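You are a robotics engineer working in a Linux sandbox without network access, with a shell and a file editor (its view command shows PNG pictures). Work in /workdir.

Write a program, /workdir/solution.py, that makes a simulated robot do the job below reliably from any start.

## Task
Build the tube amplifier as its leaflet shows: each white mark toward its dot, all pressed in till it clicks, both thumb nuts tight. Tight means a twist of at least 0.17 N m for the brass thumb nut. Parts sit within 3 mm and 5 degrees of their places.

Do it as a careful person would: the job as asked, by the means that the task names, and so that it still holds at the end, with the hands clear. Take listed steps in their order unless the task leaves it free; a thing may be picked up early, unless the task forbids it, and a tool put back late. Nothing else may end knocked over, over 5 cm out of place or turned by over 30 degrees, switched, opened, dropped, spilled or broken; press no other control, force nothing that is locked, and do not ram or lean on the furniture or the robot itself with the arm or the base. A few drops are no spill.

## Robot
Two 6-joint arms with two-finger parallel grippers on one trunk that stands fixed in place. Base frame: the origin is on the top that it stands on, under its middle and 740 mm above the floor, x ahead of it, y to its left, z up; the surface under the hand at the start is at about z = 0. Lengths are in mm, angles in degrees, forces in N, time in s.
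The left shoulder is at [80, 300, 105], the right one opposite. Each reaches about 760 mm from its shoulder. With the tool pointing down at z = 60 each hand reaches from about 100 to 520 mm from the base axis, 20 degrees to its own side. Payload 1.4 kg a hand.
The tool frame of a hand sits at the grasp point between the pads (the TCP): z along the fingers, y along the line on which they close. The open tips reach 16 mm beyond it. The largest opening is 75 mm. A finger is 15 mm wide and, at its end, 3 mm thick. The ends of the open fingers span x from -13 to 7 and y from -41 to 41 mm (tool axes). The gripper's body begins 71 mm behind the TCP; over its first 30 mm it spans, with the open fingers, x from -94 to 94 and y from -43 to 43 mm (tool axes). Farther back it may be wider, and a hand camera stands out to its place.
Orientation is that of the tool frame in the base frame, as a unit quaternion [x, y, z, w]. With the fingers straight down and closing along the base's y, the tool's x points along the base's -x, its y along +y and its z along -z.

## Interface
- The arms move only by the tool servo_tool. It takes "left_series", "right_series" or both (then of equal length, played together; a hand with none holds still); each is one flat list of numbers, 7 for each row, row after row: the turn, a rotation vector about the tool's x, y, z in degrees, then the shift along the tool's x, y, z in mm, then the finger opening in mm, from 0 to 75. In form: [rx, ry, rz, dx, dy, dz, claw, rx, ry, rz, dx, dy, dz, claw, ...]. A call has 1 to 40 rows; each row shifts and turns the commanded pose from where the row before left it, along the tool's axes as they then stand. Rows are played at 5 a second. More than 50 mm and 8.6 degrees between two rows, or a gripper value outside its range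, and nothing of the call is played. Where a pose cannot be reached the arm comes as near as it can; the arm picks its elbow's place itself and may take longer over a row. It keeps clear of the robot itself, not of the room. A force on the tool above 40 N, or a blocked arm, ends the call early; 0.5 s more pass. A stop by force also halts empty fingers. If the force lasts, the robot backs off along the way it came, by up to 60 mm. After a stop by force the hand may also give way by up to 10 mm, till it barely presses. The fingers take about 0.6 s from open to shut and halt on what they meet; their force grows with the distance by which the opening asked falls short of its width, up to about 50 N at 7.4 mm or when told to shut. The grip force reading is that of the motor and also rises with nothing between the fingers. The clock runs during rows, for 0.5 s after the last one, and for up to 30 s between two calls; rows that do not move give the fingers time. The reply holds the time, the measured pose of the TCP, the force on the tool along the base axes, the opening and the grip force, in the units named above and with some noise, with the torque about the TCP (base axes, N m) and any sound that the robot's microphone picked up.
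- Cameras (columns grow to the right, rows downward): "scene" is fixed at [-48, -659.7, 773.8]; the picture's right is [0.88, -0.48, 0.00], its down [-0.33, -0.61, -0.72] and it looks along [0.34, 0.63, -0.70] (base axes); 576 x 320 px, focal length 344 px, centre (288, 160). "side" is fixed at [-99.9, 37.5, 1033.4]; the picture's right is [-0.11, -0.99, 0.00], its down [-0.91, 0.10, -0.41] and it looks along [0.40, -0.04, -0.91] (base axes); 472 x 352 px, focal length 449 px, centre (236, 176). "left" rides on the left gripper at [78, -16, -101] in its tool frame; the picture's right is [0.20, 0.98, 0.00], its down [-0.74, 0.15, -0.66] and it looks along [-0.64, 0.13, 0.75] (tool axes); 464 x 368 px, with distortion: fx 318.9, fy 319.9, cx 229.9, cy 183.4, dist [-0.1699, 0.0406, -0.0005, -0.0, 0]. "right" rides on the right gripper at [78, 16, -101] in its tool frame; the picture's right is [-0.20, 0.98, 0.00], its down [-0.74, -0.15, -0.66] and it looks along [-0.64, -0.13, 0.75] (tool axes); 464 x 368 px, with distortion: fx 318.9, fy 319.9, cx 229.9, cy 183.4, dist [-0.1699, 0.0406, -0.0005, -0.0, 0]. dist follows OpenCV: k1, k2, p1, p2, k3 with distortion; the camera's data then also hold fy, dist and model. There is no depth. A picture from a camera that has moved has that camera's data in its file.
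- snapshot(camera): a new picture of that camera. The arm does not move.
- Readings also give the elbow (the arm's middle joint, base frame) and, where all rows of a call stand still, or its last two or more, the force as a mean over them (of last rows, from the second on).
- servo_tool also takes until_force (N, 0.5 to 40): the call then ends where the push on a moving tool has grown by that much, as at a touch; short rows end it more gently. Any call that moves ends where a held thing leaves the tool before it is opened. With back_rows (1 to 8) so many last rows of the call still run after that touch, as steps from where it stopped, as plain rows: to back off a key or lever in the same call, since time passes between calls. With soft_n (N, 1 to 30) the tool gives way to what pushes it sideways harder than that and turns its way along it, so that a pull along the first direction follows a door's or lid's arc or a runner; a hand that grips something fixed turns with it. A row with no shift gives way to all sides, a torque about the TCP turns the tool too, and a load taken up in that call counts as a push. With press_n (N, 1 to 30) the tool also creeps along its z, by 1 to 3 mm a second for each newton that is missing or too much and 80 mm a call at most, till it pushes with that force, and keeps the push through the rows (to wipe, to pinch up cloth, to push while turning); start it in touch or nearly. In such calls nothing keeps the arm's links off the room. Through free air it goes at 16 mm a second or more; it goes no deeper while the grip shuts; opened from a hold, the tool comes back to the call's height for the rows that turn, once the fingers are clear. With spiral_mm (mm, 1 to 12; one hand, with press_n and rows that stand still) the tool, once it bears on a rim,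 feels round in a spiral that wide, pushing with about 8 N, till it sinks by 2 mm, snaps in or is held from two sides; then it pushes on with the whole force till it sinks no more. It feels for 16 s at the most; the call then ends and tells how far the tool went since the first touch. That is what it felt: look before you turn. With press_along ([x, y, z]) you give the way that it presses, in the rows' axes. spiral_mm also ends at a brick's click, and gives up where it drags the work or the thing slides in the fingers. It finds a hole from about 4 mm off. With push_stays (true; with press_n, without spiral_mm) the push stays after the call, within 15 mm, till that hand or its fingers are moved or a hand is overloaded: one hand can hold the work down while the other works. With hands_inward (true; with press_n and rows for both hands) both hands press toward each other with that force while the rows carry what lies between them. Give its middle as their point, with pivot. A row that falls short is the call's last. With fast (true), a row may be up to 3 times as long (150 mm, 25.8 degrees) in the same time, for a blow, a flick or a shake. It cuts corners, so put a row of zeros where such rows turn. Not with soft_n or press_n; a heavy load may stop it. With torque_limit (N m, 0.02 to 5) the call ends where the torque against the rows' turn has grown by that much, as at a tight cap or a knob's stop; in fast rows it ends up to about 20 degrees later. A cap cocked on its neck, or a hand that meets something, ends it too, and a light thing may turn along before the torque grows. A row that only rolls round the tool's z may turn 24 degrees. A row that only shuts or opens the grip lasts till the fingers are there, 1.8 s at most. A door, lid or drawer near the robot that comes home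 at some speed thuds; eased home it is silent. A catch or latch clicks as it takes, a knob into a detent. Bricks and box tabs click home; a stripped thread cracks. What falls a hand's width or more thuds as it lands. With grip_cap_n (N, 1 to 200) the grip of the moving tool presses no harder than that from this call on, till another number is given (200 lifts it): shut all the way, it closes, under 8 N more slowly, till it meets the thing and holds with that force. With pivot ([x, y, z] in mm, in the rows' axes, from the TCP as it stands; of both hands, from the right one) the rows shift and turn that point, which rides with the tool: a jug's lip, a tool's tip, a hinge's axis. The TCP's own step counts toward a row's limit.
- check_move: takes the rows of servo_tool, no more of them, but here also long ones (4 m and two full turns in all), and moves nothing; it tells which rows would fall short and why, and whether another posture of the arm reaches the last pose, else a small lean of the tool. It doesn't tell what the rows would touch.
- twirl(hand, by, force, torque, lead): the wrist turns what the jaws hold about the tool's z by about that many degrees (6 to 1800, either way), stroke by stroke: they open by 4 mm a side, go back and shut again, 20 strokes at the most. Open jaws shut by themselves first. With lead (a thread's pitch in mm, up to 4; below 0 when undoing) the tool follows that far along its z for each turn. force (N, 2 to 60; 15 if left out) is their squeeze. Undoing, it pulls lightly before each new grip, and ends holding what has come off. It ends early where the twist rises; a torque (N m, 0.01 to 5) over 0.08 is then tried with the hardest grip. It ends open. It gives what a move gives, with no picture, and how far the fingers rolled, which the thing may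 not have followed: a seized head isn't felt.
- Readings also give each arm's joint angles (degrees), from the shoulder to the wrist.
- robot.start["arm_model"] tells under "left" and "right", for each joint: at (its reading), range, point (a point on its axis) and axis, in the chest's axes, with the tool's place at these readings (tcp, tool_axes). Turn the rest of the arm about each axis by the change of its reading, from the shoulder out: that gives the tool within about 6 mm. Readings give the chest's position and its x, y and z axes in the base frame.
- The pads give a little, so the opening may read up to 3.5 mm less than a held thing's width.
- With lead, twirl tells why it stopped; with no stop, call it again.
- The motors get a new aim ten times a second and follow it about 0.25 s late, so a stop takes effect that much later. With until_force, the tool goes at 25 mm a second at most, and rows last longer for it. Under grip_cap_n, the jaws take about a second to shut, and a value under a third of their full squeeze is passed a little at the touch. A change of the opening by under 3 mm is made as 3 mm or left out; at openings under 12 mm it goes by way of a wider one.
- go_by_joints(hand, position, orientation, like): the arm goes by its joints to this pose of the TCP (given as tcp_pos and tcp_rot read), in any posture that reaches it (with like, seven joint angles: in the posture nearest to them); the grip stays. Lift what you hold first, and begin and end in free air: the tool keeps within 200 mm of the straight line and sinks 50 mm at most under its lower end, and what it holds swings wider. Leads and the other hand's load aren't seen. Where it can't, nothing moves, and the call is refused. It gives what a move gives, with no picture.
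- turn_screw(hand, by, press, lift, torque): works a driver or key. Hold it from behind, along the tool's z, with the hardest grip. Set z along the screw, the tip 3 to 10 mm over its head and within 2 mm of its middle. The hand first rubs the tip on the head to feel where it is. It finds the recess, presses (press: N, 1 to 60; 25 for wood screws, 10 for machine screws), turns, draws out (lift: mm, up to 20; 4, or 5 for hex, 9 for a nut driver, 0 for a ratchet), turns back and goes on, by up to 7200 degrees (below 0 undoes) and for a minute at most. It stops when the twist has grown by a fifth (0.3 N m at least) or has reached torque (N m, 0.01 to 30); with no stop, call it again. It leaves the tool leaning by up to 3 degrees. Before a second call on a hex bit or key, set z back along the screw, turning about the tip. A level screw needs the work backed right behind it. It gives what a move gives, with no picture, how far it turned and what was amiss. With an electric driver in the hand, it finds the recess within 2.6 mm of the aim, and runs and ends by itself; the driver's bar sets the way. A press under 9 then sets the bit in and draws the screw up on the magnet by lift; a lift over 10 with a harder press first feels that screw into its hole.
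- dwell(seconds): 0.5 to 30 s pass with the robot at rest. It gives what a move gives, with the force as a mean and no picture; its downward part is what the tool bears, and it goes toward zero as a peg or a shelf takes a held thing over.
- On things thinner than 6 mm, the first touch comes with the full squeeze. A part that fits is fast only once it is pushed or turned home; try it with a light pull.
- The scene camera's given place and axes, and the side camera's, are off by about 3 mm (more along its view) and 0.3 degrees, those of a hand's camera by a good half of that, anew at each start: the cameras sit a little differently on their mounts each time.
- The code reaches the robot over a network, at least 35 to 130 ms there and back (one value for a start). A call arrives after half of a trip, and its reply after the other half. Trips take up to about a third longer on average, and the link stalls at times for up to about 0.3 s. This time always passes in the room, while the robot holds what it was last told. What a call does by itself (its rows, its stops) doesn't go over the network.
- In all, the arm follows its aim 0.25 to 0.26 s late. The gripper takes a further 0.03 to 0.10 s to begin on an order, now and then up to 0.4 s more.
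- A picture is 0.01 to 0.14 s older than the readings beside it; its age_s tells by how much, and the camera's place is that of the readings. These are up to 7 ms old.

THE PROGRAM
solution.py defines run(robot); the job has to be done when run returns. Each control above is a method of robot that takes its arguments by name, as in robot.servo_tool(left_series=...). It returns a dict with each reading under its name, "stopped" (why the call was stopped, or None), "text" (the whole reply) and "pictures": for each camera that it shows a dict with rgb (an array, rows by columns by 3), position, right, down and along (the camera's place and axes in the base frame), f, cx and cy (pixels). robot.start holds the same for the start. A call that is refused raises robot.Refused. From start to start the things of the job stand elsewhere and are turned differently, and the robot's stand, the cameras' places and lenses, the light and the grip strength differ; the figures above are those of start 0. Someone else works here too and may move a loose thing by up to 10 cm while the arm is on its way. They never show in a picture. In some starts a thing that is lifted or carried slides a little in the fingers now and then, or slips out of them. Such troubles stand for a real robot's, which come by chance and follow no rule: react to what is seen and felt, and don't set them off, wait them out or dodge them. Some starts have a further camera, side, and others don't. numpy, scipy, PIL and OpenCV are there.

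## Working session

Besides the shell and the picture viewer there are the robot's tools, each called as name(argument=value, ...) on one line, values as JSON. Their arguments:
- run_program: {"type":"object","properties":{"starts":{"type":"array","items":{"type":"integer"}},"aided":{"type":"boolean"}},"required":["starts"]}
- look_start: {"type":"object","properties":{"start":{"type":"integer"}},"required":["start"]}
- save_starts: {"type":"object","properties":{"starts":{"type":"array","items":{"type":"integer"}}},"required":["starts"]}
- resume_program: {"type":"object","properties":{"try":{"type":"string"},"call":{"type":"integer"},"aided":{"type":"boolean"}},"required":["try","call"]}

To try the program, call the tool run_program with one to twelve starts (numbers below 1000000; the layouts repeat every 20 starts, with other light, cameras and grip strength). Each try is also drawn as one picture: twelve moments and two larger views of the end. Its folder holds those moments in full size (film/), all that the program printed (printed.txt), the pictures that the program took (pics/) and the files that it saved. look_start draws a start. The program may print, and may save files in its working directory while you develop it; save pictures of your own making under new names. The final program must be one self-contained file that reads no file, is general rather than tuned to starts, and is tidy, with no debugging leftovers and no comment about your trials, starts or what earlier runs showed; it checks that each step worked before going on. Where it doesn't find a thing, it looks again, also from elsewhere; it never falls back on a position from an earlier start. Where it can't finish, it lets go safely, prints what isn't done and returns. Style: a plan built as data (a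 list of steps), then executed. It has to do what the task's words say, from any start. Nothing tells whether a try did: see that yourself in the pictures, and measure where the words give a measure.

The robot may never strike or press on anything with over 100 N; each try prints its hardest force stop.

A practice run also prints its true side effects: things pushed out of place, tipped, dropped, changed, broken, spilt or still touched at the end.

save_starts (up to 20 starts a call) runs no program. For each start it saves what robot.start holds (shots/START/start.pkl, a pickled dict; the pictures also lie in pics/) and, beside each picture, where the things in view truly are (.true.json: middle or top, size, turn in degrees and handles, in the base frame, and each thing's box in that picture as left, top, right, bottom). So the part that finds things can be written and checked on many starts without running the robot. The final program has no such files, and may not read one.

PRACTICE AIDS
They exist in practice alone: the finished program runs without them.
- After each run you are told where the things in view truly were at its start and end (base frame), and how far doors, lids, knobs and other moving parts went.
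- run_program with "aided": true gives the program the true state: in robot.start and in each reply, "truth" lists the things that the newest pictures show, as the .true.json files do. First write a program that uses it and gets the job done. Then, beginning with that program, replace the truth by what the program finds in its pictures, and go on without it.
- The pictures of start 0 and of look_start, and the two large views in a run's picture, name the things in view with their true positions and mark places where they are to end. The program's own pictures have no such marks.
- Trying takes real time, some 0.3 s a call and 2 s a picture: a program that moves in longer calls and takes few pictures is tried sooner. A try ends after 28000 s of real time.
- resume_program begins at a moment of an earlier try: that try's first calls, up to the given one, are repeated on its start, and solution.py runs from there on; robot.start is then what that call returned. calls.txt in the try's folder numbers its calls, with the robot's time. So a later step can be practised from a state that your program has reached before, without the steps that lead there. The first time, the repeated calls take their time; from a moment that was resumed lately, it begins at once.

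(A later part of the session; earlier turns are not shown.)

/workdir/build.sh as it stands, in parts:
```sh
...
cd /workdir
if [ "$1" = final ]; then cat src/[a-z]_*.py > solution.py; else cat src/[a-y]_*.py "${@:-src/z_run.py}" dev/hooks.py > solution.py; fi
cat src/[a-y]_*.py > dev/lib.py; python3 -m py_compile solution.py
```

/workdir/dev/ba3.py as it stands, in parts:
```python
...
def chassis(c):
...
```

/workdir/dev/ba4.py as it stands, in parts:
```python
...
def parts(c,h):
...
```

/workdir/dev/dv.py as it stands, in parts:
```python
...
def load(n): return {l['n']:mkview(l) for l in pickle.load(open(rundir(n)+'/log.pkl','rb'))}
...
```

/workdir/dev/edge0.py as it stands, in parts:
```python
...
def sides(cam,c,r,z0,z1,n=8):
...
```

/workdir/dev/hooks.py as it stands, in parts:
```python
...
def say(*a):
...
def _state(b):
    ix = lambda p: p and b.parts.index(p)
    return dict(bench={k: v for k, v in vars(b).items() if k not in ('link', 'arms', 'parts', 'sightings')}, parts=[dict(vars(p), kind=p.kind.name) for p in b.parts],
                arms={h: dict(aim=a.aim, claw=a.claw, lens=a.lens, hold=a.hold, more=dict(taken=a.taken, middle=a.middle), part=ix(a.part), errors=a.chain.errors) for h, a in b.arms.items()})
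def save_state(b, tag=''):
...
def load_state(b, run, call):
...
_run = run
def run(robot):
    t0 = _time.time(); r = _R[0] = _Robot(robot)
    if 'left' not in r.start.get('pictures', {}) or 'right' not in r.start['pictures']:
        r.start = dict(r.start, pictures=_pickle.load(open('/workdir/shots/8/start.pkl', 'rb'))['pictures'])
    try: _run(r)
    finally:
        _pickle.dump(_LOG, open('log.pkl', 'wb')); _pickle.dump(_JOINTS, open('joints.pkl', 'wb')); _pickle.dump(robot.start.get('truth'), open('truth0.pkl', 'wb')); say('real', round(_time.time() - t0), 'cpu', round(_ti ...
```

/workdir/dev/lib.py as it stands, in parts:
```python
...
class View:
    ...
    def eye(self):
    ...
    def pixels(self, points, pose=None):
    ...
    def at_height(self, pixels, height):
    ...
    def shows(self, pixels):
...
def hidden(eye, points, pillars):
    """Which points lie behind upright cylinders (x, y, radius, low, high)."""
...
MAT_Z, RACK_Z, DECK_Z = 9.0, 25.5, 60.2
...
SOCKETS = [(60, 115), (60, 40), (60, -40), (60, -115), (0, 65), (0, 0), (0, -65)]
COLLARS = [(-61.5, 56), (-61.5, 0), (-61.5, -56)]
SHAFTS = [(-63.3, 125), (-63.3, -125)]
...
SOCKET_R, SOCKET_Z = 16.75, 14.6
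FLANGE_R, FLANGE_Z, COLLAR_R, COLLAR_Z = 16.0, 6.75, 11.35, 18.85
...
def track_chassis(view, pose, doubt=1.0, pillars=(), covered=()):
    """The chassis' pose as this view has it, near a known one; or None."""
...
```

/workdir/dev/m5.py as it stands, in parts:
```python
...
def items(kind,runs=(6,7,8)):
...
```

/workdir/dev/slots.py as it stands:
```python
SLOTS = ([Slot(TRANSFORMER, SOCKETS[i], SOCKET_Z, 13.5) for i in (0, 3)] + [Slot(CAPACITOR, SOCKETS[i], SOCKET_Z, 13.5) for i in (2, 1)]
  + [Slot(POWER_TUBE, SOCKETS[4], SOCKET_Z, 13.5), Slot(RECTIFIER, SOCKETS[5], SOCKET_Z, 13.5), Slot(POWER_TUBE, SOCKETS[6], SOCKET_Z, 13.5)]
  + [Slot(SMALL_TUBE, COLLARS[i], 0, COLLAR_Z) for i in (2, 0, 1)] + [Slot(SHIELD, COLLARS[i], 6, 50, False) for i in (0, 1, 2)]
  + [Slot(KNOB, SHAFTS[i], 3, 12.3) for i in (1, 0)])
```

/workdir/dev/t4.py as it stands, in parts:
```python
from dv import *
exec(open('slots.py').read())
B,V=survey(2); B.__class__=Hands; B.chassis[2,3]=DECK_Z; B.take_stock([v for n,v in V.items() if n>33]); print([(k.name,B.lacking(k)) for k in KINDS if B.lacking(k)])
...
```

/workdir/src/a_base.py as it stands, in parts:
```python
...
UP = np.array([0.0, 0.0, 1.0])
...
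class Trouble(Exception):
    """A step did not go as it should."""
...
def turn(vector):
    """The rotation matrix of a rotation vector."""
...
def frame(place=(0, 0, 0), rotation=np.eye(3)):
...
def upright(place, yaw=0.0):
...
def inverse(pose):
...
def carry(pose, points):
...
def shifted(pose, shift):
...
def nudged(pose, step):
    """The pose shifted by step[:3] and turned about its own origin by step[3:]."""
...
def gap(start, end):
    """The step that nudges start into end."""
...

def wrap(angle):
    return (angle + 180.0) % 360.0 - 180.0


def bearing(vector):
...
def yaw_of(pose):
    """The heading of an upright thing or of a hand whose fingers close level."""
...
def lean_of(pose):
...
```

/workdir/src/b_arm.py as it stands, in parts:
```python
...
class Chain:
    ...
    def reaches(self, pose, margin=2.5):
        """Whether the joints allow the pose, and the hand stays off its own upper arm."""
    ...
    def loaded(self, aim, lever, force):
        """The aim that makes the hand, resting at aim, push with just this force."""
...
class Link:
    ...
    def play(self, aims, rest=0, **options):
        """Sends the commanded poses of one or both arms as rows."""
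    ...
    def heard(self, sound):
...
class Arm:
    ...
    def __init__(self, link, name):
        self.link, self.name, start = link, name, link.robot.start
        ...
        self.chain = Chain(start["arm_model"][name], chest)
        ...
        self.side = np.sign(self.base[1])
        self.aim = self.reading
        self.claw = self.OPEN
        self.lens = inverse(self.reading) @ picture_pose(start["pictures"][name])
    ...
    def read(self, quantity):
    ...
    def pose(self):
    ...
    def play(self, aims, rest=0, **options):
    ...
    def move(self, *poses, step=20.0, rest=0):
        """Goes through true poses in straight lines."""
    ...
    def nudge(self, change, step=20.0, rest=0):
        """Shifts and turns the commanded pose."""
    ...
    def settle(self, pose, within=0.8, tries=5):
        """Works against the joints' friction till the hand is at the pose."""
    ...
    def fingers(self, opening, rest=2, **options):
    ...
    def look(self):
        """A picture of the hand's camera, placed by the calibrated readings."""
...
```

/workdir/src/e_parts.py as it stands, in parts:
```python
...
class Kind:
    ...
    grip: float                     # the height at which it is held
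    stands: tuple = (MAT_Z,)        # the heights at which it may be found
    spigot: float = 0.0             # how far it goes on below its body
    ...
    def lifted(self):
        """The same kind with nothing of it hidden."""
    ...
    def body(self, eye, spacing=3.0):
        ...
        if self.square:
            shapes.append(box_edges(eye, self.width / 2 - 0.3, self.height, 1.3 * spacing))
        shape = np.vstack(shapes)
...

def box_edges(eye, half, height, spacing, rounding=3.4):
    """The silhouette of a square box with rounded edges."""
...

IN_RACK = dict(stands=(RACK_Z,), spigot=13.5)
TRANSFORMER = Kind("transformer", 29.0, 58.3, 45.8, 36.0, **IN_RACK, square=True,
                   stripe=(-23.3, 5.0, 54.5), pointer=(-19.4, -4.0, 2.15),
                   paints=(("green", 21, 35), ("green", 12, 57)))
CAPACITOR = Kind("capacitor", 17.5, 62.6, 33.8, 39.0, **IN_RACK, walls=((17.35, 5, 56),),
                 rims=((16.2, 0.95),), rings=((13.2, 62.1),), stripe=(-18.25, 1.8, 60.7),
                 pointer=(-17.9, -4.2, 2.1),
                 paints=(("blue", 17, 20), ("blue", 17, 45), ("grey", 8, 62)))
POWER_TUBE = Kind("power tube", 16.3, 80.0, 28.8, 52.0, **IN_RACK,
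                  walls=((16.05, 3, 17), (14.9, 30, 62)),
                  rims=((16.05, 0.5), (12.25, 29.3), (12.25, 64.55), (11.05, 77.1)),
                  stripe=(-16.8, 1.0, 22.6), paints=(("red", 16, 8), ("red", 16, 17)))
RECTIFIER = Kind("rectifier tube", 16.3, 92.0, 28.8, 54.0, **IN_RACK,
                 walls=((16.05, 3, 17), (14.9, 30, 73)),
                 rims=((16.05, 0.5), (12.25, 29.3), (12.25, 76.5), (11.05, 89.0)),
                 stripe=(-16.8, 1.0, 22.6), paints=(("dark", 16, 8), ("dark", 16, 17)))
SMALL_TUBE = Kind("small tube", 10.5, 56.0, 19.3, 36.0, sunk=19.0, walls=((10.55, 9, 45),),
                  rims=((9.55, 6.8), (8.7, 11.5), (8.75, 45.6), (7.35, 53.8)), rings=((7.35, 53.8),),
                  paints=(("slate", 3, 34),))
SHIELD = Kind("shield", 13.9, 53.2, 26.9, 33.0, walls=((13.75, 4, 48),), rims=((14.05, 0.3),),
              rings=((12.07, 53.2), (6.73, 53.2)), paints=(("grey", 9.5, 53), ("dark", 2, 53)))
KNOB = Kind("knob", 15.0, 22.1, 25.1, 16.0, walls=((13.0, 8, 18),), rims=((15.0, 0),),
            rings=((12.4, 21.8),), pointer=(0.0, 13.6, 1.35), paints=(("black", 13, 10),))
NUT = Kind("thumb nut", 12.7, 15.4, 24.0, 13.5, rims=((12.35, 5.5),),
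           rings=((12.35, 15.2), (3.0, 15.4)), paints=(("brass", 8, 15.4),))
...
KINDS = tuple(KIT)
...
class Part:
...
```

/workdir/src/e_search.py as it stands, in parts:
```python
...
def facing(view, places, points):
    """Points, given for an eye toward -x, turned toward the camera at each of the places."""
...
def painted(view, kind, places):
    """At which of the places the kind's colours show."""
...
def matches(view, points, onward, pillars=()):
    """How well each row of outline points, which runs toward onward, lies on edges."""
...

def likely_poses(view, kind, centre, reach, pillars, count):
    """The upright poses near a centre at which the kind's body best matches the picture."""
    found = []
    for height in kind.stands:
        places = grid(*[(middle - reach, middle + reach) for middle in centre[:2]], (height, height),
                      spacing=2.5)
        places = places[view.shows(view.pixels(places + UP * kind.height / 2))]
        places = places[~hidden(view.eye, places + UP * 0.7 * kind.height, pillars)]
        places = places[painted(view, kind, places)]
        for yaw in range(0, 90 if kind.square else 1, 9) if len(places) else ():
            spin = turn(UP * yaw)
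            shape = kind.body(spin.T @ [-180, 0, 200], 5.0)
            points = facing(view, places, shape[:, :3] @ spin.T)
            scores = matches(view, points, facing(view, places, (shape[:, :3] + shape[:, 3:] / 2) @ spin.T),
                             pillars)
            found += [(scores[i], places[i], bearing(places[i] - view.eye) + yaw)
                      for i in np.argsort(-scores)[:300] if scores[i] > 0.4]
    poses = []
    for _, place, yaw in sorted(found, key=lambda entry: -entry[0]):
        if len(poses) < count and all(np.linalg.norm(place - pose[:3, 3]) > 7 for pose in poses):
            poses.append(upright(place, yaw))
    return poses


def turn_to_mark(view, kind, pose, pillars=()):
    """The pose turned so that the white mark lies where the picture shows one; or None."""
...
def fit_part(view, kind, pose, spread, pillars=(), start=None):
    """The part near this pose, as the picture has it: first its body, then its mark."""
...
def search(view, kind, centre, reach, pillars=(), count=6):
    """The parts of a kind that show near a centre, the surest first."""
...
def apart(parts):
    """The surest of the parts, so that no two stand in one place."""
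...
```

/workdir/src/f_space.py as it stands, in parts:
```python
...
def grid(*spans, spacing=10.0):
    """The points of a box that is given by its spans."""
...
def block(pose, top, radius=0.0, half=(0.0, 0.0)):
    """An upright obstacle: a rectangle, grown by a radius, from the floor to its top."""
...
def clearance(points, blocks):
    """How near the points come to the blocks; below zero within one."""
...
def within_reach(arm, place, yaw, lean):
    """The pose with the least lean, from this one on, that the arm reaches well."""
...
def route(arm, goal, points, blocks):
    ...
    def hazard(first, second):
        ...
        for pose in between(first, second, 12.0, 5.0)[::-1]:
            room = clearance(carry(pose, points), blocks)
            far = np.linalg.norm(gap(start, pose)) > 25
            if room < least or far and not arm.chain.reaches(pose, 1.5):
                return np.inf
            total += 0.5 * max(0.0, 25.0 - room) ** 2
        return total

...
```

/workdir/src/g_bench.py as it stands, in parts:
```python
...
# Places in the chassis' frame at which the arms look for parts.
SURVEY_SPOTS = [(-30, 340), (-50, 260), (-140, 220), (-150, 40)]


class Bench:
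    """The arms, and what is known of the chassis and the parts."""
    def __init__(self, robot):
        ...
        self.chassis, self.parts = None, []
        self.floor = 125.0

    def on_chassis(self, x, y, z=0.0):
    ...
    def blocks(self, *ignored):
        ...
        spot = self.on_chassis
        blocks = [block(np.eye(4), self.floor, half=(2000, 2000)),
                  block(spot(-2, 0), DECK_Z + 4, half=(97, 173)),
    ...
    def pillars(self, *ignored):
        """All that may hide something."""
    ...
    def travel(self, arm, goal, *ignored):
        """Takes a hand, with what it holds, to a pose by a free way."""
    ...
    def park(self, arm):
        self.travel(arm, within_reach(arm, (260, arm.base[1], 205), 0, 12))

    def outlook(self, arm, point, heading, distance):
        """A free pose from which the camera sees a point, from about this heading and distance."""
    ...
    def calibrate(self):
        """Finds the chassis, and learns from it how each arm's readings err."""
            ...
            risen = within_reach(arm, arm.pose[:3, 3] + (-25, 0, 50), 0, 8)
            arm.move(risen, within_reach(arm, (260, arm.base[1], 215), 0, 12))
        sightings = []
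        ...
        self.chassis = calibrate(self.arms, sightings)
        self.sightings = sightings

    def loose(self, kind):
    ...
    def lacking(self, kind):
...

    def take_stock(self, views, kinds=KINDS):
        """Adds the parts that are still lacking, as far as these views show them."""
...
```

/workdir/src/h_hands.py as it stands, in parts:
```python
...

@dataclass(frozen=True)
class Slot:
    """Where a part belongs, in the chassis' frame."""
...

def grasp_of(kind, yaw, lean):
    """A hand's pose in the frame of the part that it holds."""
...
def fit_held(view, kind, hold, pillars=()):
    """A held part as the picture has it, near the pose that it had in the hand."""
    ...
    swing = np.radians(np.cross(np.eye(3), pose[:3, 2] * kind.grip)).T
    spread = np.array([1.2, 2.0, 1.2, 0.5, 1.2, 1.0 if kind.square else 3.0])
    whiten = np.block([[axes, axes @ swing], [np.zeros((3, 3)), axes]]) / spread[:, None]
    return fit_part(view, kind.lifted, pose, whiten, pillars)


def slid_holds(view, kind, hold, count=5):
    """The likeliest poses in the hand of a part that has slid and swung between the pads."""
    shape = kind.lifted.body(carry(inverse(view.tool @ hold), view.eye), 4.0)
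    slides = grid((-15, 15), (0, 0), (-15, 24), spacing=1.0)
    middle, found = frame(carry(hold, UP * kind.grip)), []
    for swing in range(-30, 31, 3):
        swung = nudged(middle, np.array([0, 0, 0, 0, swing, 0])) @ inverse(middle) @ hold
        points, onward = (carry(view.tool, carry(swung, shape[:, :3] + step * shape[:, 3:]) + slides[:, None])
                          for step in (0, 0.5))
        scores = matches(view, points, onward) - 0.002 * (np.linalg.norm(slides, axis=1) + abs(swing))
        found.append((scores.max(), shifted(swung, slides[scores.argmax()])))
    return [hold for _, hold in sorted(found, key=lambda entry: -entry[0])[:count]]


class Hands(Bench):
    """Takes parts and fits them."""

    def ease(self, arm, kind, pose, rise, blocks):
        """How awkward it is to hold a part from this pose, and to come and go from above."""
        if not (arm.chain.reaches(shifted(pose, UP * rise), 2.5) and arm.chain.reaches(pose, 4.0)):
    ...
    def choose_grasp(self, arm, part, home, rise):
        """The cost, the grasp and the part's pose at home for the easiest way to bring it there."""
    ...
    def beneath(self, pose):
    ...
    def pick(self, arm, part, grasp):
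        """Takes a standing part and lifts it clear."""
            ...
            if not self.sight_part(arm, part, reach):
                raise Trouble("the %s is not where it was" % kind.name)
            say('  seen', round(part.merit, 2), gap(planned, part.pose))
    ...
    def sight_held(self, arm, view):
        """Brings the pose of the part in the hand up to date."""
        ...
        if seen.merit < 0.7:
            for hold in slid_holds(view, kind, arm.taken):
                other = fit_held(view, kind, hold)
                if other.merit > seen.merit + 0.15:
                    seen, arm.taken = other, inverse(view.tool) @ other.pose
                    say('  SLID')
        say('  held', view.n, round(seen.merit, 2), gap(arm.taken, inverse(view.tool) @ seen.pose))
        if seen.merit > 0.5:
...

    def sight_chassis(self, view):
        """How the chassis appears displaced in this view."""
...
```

```bash
/workdir/p <<'E'
sub('src/e_parts.py','''"transformer", 29.0, 58.3, 45.8, 36.0, **IN_RACK, square=True,
                   stripe=(-23.3, 5.0, 54.5), pointer=(-19.4, -4.0, 2.15),''','''"transformer", 29.0, 58.7, 45.8, 37.0, **IN_RACK, square=True,
                   stripe=(-23.3, 5.4, 54.8), pointer=(-19.5, -4.0, 2.1),''')
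sub('src/e_parts.py','self.width / 2 - 0.3, self.height','self.width / 2 + 0.2, self.height')
sub('src/e_parts.py','rounding=3.4','rounding=5.0')
sub('src/e_parts.py','(16.05, ','(15.9, ')
sub('src/e_parts.py','stripe=(-16.8, 1.0, 22.6)','stripe=(-16.4, 1.1, 22.4)')
sub('src/e_parts.py','(12.25, 64.55), (11.05, 77.1)','(12.25, 64.3), (11.1, 76.9)')
sub('src/e_parts.py','(12.25, 76.5), (11.05, 89.0)','(12.25, 76.3), (11.1, 88.9)')
sub('src/e_parts.py','rims=((16.2, 0.95),)','rims=((16.4, 0.95),)')
sub('src/e_parts.py','''    stands: tuple = (MAT_Z,)        # the heights at which it may be found''','''    stands: float = MAT_Z           # the height at which it is laid out''')
sub('src/e_parts.py','stands=(RACK_Z,)','stands=RACK_Z')
cut('src/e_search.py','def likely_poses','def turn_to_mark','''def likely_poses(view, kind, centre, reach, pillars, count):
    """The upright poses on a centre's level at which the kind's body best matches the picture."""
    places = centre + grid((-reach, reach), (-reach, reach), (0, 0), spacing=2.5)
    places = places[view.shows(view.pixels(places + UP * kind.height / 2))]
    places = places[~hidden(view.eye, places + UP * 0.7 * kind.height, pillars)]
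    places = places[painted(view, kind, places)]
    found = []
    for yaw in range(0, 90 if kind.square else 1, 9) if len(places) else ():
        spin = turn(UP * yaw)
        shape = kind.body(spin.T @ [-180, 0, 200], 5.0)
        points, onward = (facing(view, places, (shape[:, :3] + step * shape[:, 3:]) @ spin.T)
                          for step in (0, 0.5))
        scores = matches(view, points, onward, pillars)
        found += [(scores[i], places[i], bearing(places[i] - view.eye) + yaw)
                  for i in np.argsort(-scores)[:300] if scores[i] > 0.4]
    poses = []
    for _, place, yaw in sorted(found, key=lambda entry: -entry[0]):
        if len(poses) < count and all(np.linalg.norm(place - pose[:3, 3]) > 7 for pose in poses):
            poses.append(upright(place, yaw))
    return poses


''')
cut('src/g_bench.py','    def take_stock',None,'''    def take_stock(self, views, kind, levels, near=None):
        """Adds the parts of a kind that are lacking, as far as these views show them."""
        found = []
        for level in levels:
            seen = []
            for view in views:
                centre = view.at_height(view.centre * [1, 0.65], level) if near is None else near
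                seen += filter(self.is_free, search(view, kind, np.r_[centre[:2], level],
                                                    240 if near is None else 130, self.pillars()))
            for part in apart(seen):
                merit = sum(other.merit - 0.45 for other in seen
                            if np.linalg.norm(other.place - part.place) < (7 if len(levels) == 1 else 4))
                found.append(replace(part, merit=merit + 0.1 * (level == kind.stands) - 0.1))
        self.parts += [part for part in apart(found) if part.merit > 0.2][:self.lacking(kind)]

    def look_at(self, arm, point, aside=0.0):
        self.travel(arm, self.outlook(arm, point, yaw_of(self.chassis) + aside, 250))
        return arm.look()

    def arm_for(self, place):
        """The arm on a place's side, with the other one out of its way."""
        arm = self.arms["left" if carry(inverse(self.chassis), place)[1] > 0 else "right"]
        self.give_room(arm)
        return arm

    def give_room(self, arm):
        for other in self.arms.values():
            if other is not arm and np.linalg.norm(other.pose[:3, 3] - other.rest) > 30:
                self.park(other)

    def survey(self, aside=0.0):
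        """Looks over the mat for all parts that are lacking."""
        views = []
        for arm in self.arms.values():
            self.give_room(arm)
            views += [self.look_at(arm, self.on_chassis(x, arm.side * y, -30)[:3, 3], arm.side * aside)
                      for x, y in SURVEY_SPOTS]
        for kind in filter(self.lacking, KINDS):
            self.take_stock(views, kind, {kind.stands, *LEVELS} if aside else [kind.stands])

    def miss(self, part):
        """Notes that a part is not where it was."""
        self.parts.remove(part)
        self.missed.append(part)

    def gather(self):
        """Looks for what is lacking: round where it was last, then everywhere, from several sides."""
        while self.missed:
            part = self.missed.pop()
            arm, views = self.arm_for(part.place), []
            for shift, aside in (((0, 0), 25), ((-50, 0), -25), ((30, 60), 0), ((30, -60), 0)):
                views.append(self.look_at(arm, np.r_[part.place[:2] + shift, RACK_Z], aside))
                if len(views) > 1:
                    self.take_stock(views, part.kind, {part.kind.stands, *LEVELS}, part.place)
                if not self.lacking(part.kind):
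                    break
        for aside in (0, -35, 30):
            if any(map(self.lacking, KINDS)):
                self.survey(aside)
''')
sub('src/g_bench.py','''        self.floor = 125.0
''','''        self.missed = []
''')
sub('src/g_bench.py','''        blocks = [block(np.eye(4), self.floor, half=(2000, 2000)),''','''        floor = max([MAT_Z] + [kind.stands + kind.height + 5 for kind in KINDS if self.lacking(kind)])
        blocks = [block(np.eye(4), floor, half=(2000, 2000)),''')
sub('src/g_bench.py','within_reach(arm, (260, arm.base[1], 205), 0, 12))\n\n    def outlook','within_reach(arm, arm.rest, 0, 12))\n\n    def outlook')
sub('src/g_bench.py','''arm.move(risen, within_reach(arm, (260, arm.base[1], 215), 0, 12))''','''arm.move(risen, within_reach(arm, arm.rest, 0, 12))''')
sub('src/g_bench.py','''        self.sightings = sightings
''','')
sub('src/g_bench.py','''SURVEY_SPOTS = [(-30, 340), (-50, 260), (-140, 220), (-150, 40)]
''','''SURVEY_SPOTS = [(-30, 340), (-50, 260), (-140, 220), (-150, 40)]
# The heights on which a part that has been moved may stand.
LEVELS = (0.0, MAT_Z, RACK_Z)
''')
sub('src/b_arm.py','''        self.aim = self.reading
        self.claw = self.OPEN''','''        self.rest = np.array([260.0, self.base[1], 210.0])
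        self.aim = self.reading
        self.claw = self.OPEN''')
sub('src/f_space.py','''            room = clearance(carry(pose, points), blocks)
            far''','''            carried = carry(pose, points)
            room = clearance(carried, blocks)
            far''')
sub('src/f_space.py','''            total += 0.5 * max(0.0, 25.0 - room) ** 2
''','''            total += 0.5 * max(0.0, 25.0 - room) ** 2 + 0.5 * max(0.0, 75.0 - carried[:, 2].min())
''')
cut('src/h_hands.py','@dataclass(frozen=True)\nclass Slot','def grasp_of','''# Shifts (toward the rear, to the left) and turns with which a part that does not go in is tried.
TRIES = [(0, 0, 0), (0, 0, 0), (1.5, 0, 0), (-1.5, 0, 0), (0, 1.3, 2), (0, -1.3, -2), (3, 0, 2),
         (-3, 0, -2), (1.8, 1.5, -3), (-1.8, -1.5, 3), (1.8, -1.5, 0), (-1.8, 1.5, 0)]


@dataclass(frozen=True)
class Slot:
    """Where a part belongs, in the chassis' frame."""
    kind: Kind
    place: tuple
    seat: float                     # the height of the part when it is home
    rim: float                      # how much higher it stands when it is caught on the rim
    over: float = 0.0               # how much higher still it has to come in
    clicks: bool = True

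    def __str__(self):
        side = "left" if self.place[1] > 0 else "right" if self.place[1] < 0 else "middle"
        return "%s %s" % (side, self.kind.name)


''')
cut('src/h_hands.py','    spread = np.array([1.2','class Hands','''    spread = np.array([1.2, 2.0, 1.2, 0.5, 1.2, 1.0 if kind.square else 3.0])
    whiten = np.block([[axes, axes @ swing], [np.zeros((3, 3)), axes]]) / spread[:, None]
    depth = np.r_[unit(pose[:3, 3] - view.eye), 0, 0, 0] / (0.025 * kind.height)
    return fit_part(view, kind.lifted, pose, np.vstack([whiten, depth]), pillars)


def slid_holds(view, kind, hold, count=5):
    """The likeliest poses in the hand of a part that has slid and swung between the pads."""
    shape = kind.lifted.body(carry(inverse(view.tool @ hold), view.eye), 4.0)
    slides = grid((-15, 15), (0, 0), (-15, 24), spacing=1.0)
    middle, found = frame(carry(hold, UP * kind.grip)), []
    unlikely = 0.02 * np.abs(slides @ hold[:3, :2]).sum(1) + 0.002 * np.abs(slides @ hold[:3, 2])
    for swing in range(-30, 31, 3):
        swung = nudged(middle, np.array([0, 0, 0, 0, swing, 0])) @ inverse(middle) @ hold
        points, onward = (carry(view.tool, carry(swung, shape[:, :3] + step * shape[:, 3:]) + slides[:, None])
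                          for step in (0, 0.5))
        doubts = unlikely + 0.003 * abs(swing)
        scores = matches(view, points, onward) - doubts
        best = scores.argmax()
        found.append((scores[best], shifted(swung, slides[best]), doubts[best]))
    return [entry[1:] for entry in sorted(found, key=lambda entry: -entry[0])[:count]]


''')
sub('src/a_base.py','def wrap(angle):','''def unit(vector):
    return vector / np.linalg.norm(vector)


def wrap(angle):''')
sub('src/h_hands.py','''            for hold in slid_holds(view, kind, arm.taken):
                other = fit_held(view, kind, hold)
                if other.merit > seen.merit + 0.15:
                    seen, arm.taken = other, inverse(view.tool) @ other.pose
                    say('  SLID')
''','''            bar = seen.merit + 0.15
            for hold, doubt in slid_holds(view, kind, arm.taken):
                other = fit_held(view, kind, hold)
                if other.merit - doubt > bar:
                    seen, bar = other, other.merit - doubt
                    say('  SLID', gap(arm.taken, inverse(view.tool) @ other.pose))
                    arm.taken = inverse(view.tool) @ other.pose
''')
sub('src/h_hands.py','''                raise Trouble("the %s is not where it was" % kind.name)''','''                self.miss(part)
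                raise Trouble("the %s is not where it was" % kind.name)''')
cut('src/h_hands.py','    def sight_chassis',None,'''    def sight_chassis(self, view, otherwise=np.eye(4)):
        """How the chassis appears displaced in this view."""
        covered = [socket for socket in SOCKETS + COLLARS if self.beneath(self.on_chassis(*socket))]
        held = [Part(arm.part.kind, view.tool @ arm.hold).pillar for arm in self.arms.values() if arm.part]
        fit = track_chassis(view, self.chassis, 1.0, self.pillars() + held, covered)
        say('  chassis', view.n, fit and (fit.count, round(fit.support, 2), gap(self.chassis, fit.pose)))
        return fit.pose @ inverse(self.chassis) if fit else otherwise

    def insert(self, arm, slot, home):
        """Steers the held part into its slot, till it rests there. Tells where its home truly is."""
        def hand_at(rise):
            return shifted(target, UP * rise) @ inverse(arm.hold)

        seen, target, start = np.eye(4), home, slot.rim + slot.over
        approach = hand_at(start + 22)
        self.travel(arm, approach if arm.chain.reaches(approach) else hand_at(start + 10))
        for x, y, yaw in TRIES:
            for rise, within in ((start + 7, 2.5), (start + 4, 1.0)):
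                view = arm.look()
                self.sight_held(arm, view)
                seen = self.sight_chassis(view, seen)
                target = nudged(seen @ home, np.array([x, y, 0, 0, 0, yaw]))
                arm.settle(hand_at(rise), within)
            self.lower(arm, target)
            if self.press(arm, target, (6, 10)) < 6.5:
                return target
            arm.look()
            start = slot.rim
            arm.move(hand_at(start + 6), step=5)
        raise Trouble("the %s does not go in" % slot)

    def lower(self, arm, home):
        """Lets the held part down in small steps, keeping it over its home, till it bears."""
        asked = rise = gap(home, arm.pose @ arm.hold)[2]
        while rise - asked < 4.0 and asked > -1.0:
            miss = gap(arm.pose, shifted(home, UP * rise) @ inverse(arm.hold))
            arm.nudge(0.6 * miss - [0, 0, 2.5, 0, 0, 0], step=2.0)
            asked, rise = asked - 2.5, gap(home, arm.pose @ arm.hold)[2]
            say('  down', round(asked, 1), gap(home, arm.pose @ arm.hold), arm.read('contact_force'))
        arm.nudge(UP * max(0.0, rise - asked - 1.0))

    def press(self, arm, home, forces):
        """Presses straight down, ever harder till a click. Tells how far above home the part is."""
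        rest, lever = arm.aim, home[:3, 3] - arm.pose[:3, 3]
        last, rise = 0, gap(home, arm.pose @ arm.hold)[2]
        for force in forces:
            if self.link.heard("snap") or rise < -9:
                break
            arm.play([arm.chain.loaded(rest, lever, -UP * push) for push in np.arange(last + 2, force + 1, 2)], 1)
            sunk = rise - gap(home, arm.pose @ arm.hold)[2]
            rest, last, rise = shifted(rest, -UP * sunk), force, rise - sunk
            say('  press', force, gap(home, arm.pose @ arm.hold), arm.read('contact_force'), self.link.sounds)
        rest = shifted(rest, UP * 0.08 * last)
        arm.play([arm.chain.loaded(rest, lever, -UP * push) for push in np.linspace(last, 0, 5)[1:]])
        return rise

    def let_go(self, arm, pose):
        """Leaves the held part at a pose and draws back."""
        part = arm.part
        arm.fingers(part.kind.width + 14, 3)
        part.pose, arm.part, arm.hold = pose, None, None
        rise = part.kind.height - part.kind.grip + 20
        up = within_reach(arm, arm.pose[:3, 3] + UP * rise, yaw_of(arm.pose), lean_of(arm.pose))
        arm.move(shifted(arm.pose, UP * 10) if up is None else up, step=8, rest=1)

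    def is_home(self, arm, part):
        """Whether the part shows where it belongs."""
        view = arm.look()
        home = self.sight_chassis(view) @ part.pose
        seen = fit_part(view, part.kind, home, [1, 1, 2, 1, 1, 3], self.pillars(part))
        miss = gap(home, seen.pose)
        say('  home', view.n, round(seen.merit, 2), seen.turned, miss)
        return seen.merit > 0.5 and np.linalg.norm(miss[:3]) < 3

    def fit(self, slot):
        home = self.on_chassis(*slot.place, slot.seat)
        part = min(self.loose(slot.kind), key=lambda part: np.linalg.norm(part.place - home[:3, 3]))
        arm = self.arm_for(part.place)
        cost, grasp, goal = self.choose_grasp(arm, part, home, slot.rim + slot.over + 12)
        if not np.isfinite(cost):
            raise Trouble("there is no way to hold the %s" % slot)
        say(slot, arm.name, round(cost, 1), 'yaw', round(yaw_of(part.pose @ grasp)), round(yaw_of(goal @ grasp)), 'lean', round(lean_of(grasp)))
        self.pick(arm, part, grasp)
        save_state(self, 'picked')
        self.link.sounds.clear()
        seat = self.insert(arm, slot, goal)
        arm.look()
        self.press(arm, seat, (14, 18, 22, 26, 30, 34, 38) if slot.clicks else (14, 20))
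        say('RESULT', slot, self.link.sounds)
        arm.look()
        self.let_go(arm, goal)
        part.fitted = True
        self.is_home(arm, part)


''')
open('slots.py','w').write('''SLOTS = ([Slot(TRANSFORMER, SOCKETS[i], SOCKET_Z, 14.4) for i in (0, 3)] + [Slot(CAPACITOR, SOCKETS[i], SOCKET_Z, 14.4) for i in (2, 1)]
  + [Slot(POWER_TUBE, SOCKETS[4], SOCKET_Z, 14.4), Slot(RECTIFIER, SOCKETS[5], SOCKET_Z, 14.4), Slot(POWER_TUBE, SOCKETS[6], SOCKET_Z, 14.4)]
  + [Slot(SMALL_TUBE, COLLARS[i], 0, 12.1, 5) for i in (2, 0, 1)] + [Slot(SHIELD, COLLARS[i], FLANGE_Z, 12.1, 36, False) for i in (0, 1, 2)]
  + [Slot(KNOB, SHAFTS[i], 3, 12.3) for i in (1, 0)])
''')
open('y2.py','w').write('''def run(robot):
    b = Hands(robot); first = 0
    if robot.start['t'] > 0:
        run_, call, first = map(int, open('/workdir/dev/resume.txt').read().split()); load_state(b, run_, call)
    else:
        b.calibrate(); say(b.chassis[:3, 3], yaw_of(b.chassis), *[a.chain.errors for a in b.arms.values()])
    for i, slot in list(enumerate(SLOTS))[first:]:
        for attempt in range(3):
            try:
                b.gather(); save_state(b, i); b.fit(slot); break
            except Trouble as e:
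                say('TROUBLE', e)
                for a in b.arms.values():
                    if a.part or a.opening < 5:
                        a.look(); robot.snapshot(camera='scene'); a.nudge(UP * 30); a.look(); return
    for a in b.arms.values(): b.park(a)
    save_state(b, 15)
''')
sub('dev/hooks.py',"if k not in ('link', 'arms', 'parts', 'sightings')","if k not in ('link', 'arms', 'parts', 'missed')")
E
cd /workdir; echo "22 512 13" > dev/resume.txt; ./build.sh dev/slots.py dev/y2.py; /workdir/p <<'E'
for st in (1,3):
    B,W=survey(st); t=time.time()
    for k in KINDS: B.take_stock([v for n,v in W.items() if n>32],k,[k.stands])
    print(len(B.parts),time.time()-t,[round(p.merit,2) for p in B.parts])
    B.parts=[p for p in B.parts if p.kind not in(KNOB,SHIELD,NUT)]; t=time.time()
    for k in (KNOB,SHIELD,NUT): B.take_stock([v for n,v in W.items() if n>32],k,LEVELS)
    print([(p.kind.name,p.place.round(),round(p.merit,2)) for p in B.parts[-7:]],time.time()-t)
V=load(22); h=shifted(V[523].notes['hold'],[0,-2.3,0])
for n in (523,525,529,534,537):
    f=fit_held(V[n],KNOB,h); print(n,f.merit,f.turned,gap(h,inverse(V[n].tool)@f.pose),[(round(fit_held(V[n],KNOB,a).merit,2),round(d,2)) for a,d in slid_holds(V[n],KNOB,h)])
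E
```

```text
16 12.760135889053345 [1.6, 0.5, 1.47, 0.5, 0.92, 1.46, 1.48, 1.08, 1.41, 1.09, 1.33, 1.27, 1.14, 1.9, 1.15, 1.05]
[('knob', array([266., 348.,   9.]), 1.41), ('knob', array([ 265., -409.,    9.]), 1.09), ('shield', array([265., 197.,   9.]), 1.33), ('shield', array([266., 273.,   9.]), 1.27), ('shield', array([ 264., -333.,    9.]), 1.14), ('thumb nut', array([ 265., -258.,   10.]), 1.48), ('thumb nut', array([ 204., -259.,    9.]), 1.08)] 13.138254165649414
16 12.130645990371704 [1.57, 0.5, 1.32, 0.47, 0.98, 1.49, 1.55, 1.03, 1.34, 1.13, 1.13, 0.78, 0.62, 1.03, 1.03, 1.01]
[('knob', array([259., 341.,   9.]), 1.34), ('knob', array([ 261., -417.,    9.]), 1.13), ('shield', array([259., 190.,  10.]), 1.13), ('shield', array([ 261., -341.,    9.]), 0.78), ('shield', array([258., 265.,   9.]), 0.62), ('thumb nut', array([ 260., -266.,    9.]), 1.55), ('thumb nut', array([ 201., -266.,   10.]), 1.03)] 12.987776517868042
523 0.7619047619047619 True [ 1.4   0.08  0.61  0.64 -0.98  1.19] [(0.76, np.float64(0.01)), (0.88, np.float64(0.06)), (0.83, np.float64(0.03)), (0.71, np.float64(0.03)), (0.67, np.float64(0.04))]
525 0.39603174603174607 False [ 1.23 -0.48  0.41  0.04  0.02 -0.02] [(0.45, np.float64(0.03)), (0.3, np.float64(0.02)), (0.68, np.float64(0.04)), (0.23, np.float64(0.05)), (0.58, np.float64(0.03))]
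529 0.39603174603174607 False [ 1.23 -0.55  0.38  0.08 -0.06 -0.04] [(0.4, np.float64(0.01)), (0.22, np.float64(0.02)), (0.27, np.float64(0.02)), (0.31, np.float64(0.05)), (0.45, np.float64(0.03))]
534 0.39603174603174607 False [ 1.24 -0.48  0.36  0.1  -0.02 -0.04] [(0.4, np.float64(0.0)), (0.3, np.float64(0.02)), (0.4, np.float64(0.03)), (0.26, np.float64(0.02)), (0.18, np.float64(0.05))]
537 0.446875 False [ 1.25 -0.48  0.36  0.07 -0.04 -0.03] [(0.45, np.float64(0.0)), (0.45, np.float64(0.02)), (0.5, np.float64(0.01)), (0.41, np.float64(0.05)), (0.45, np.float64(0.03))]
```

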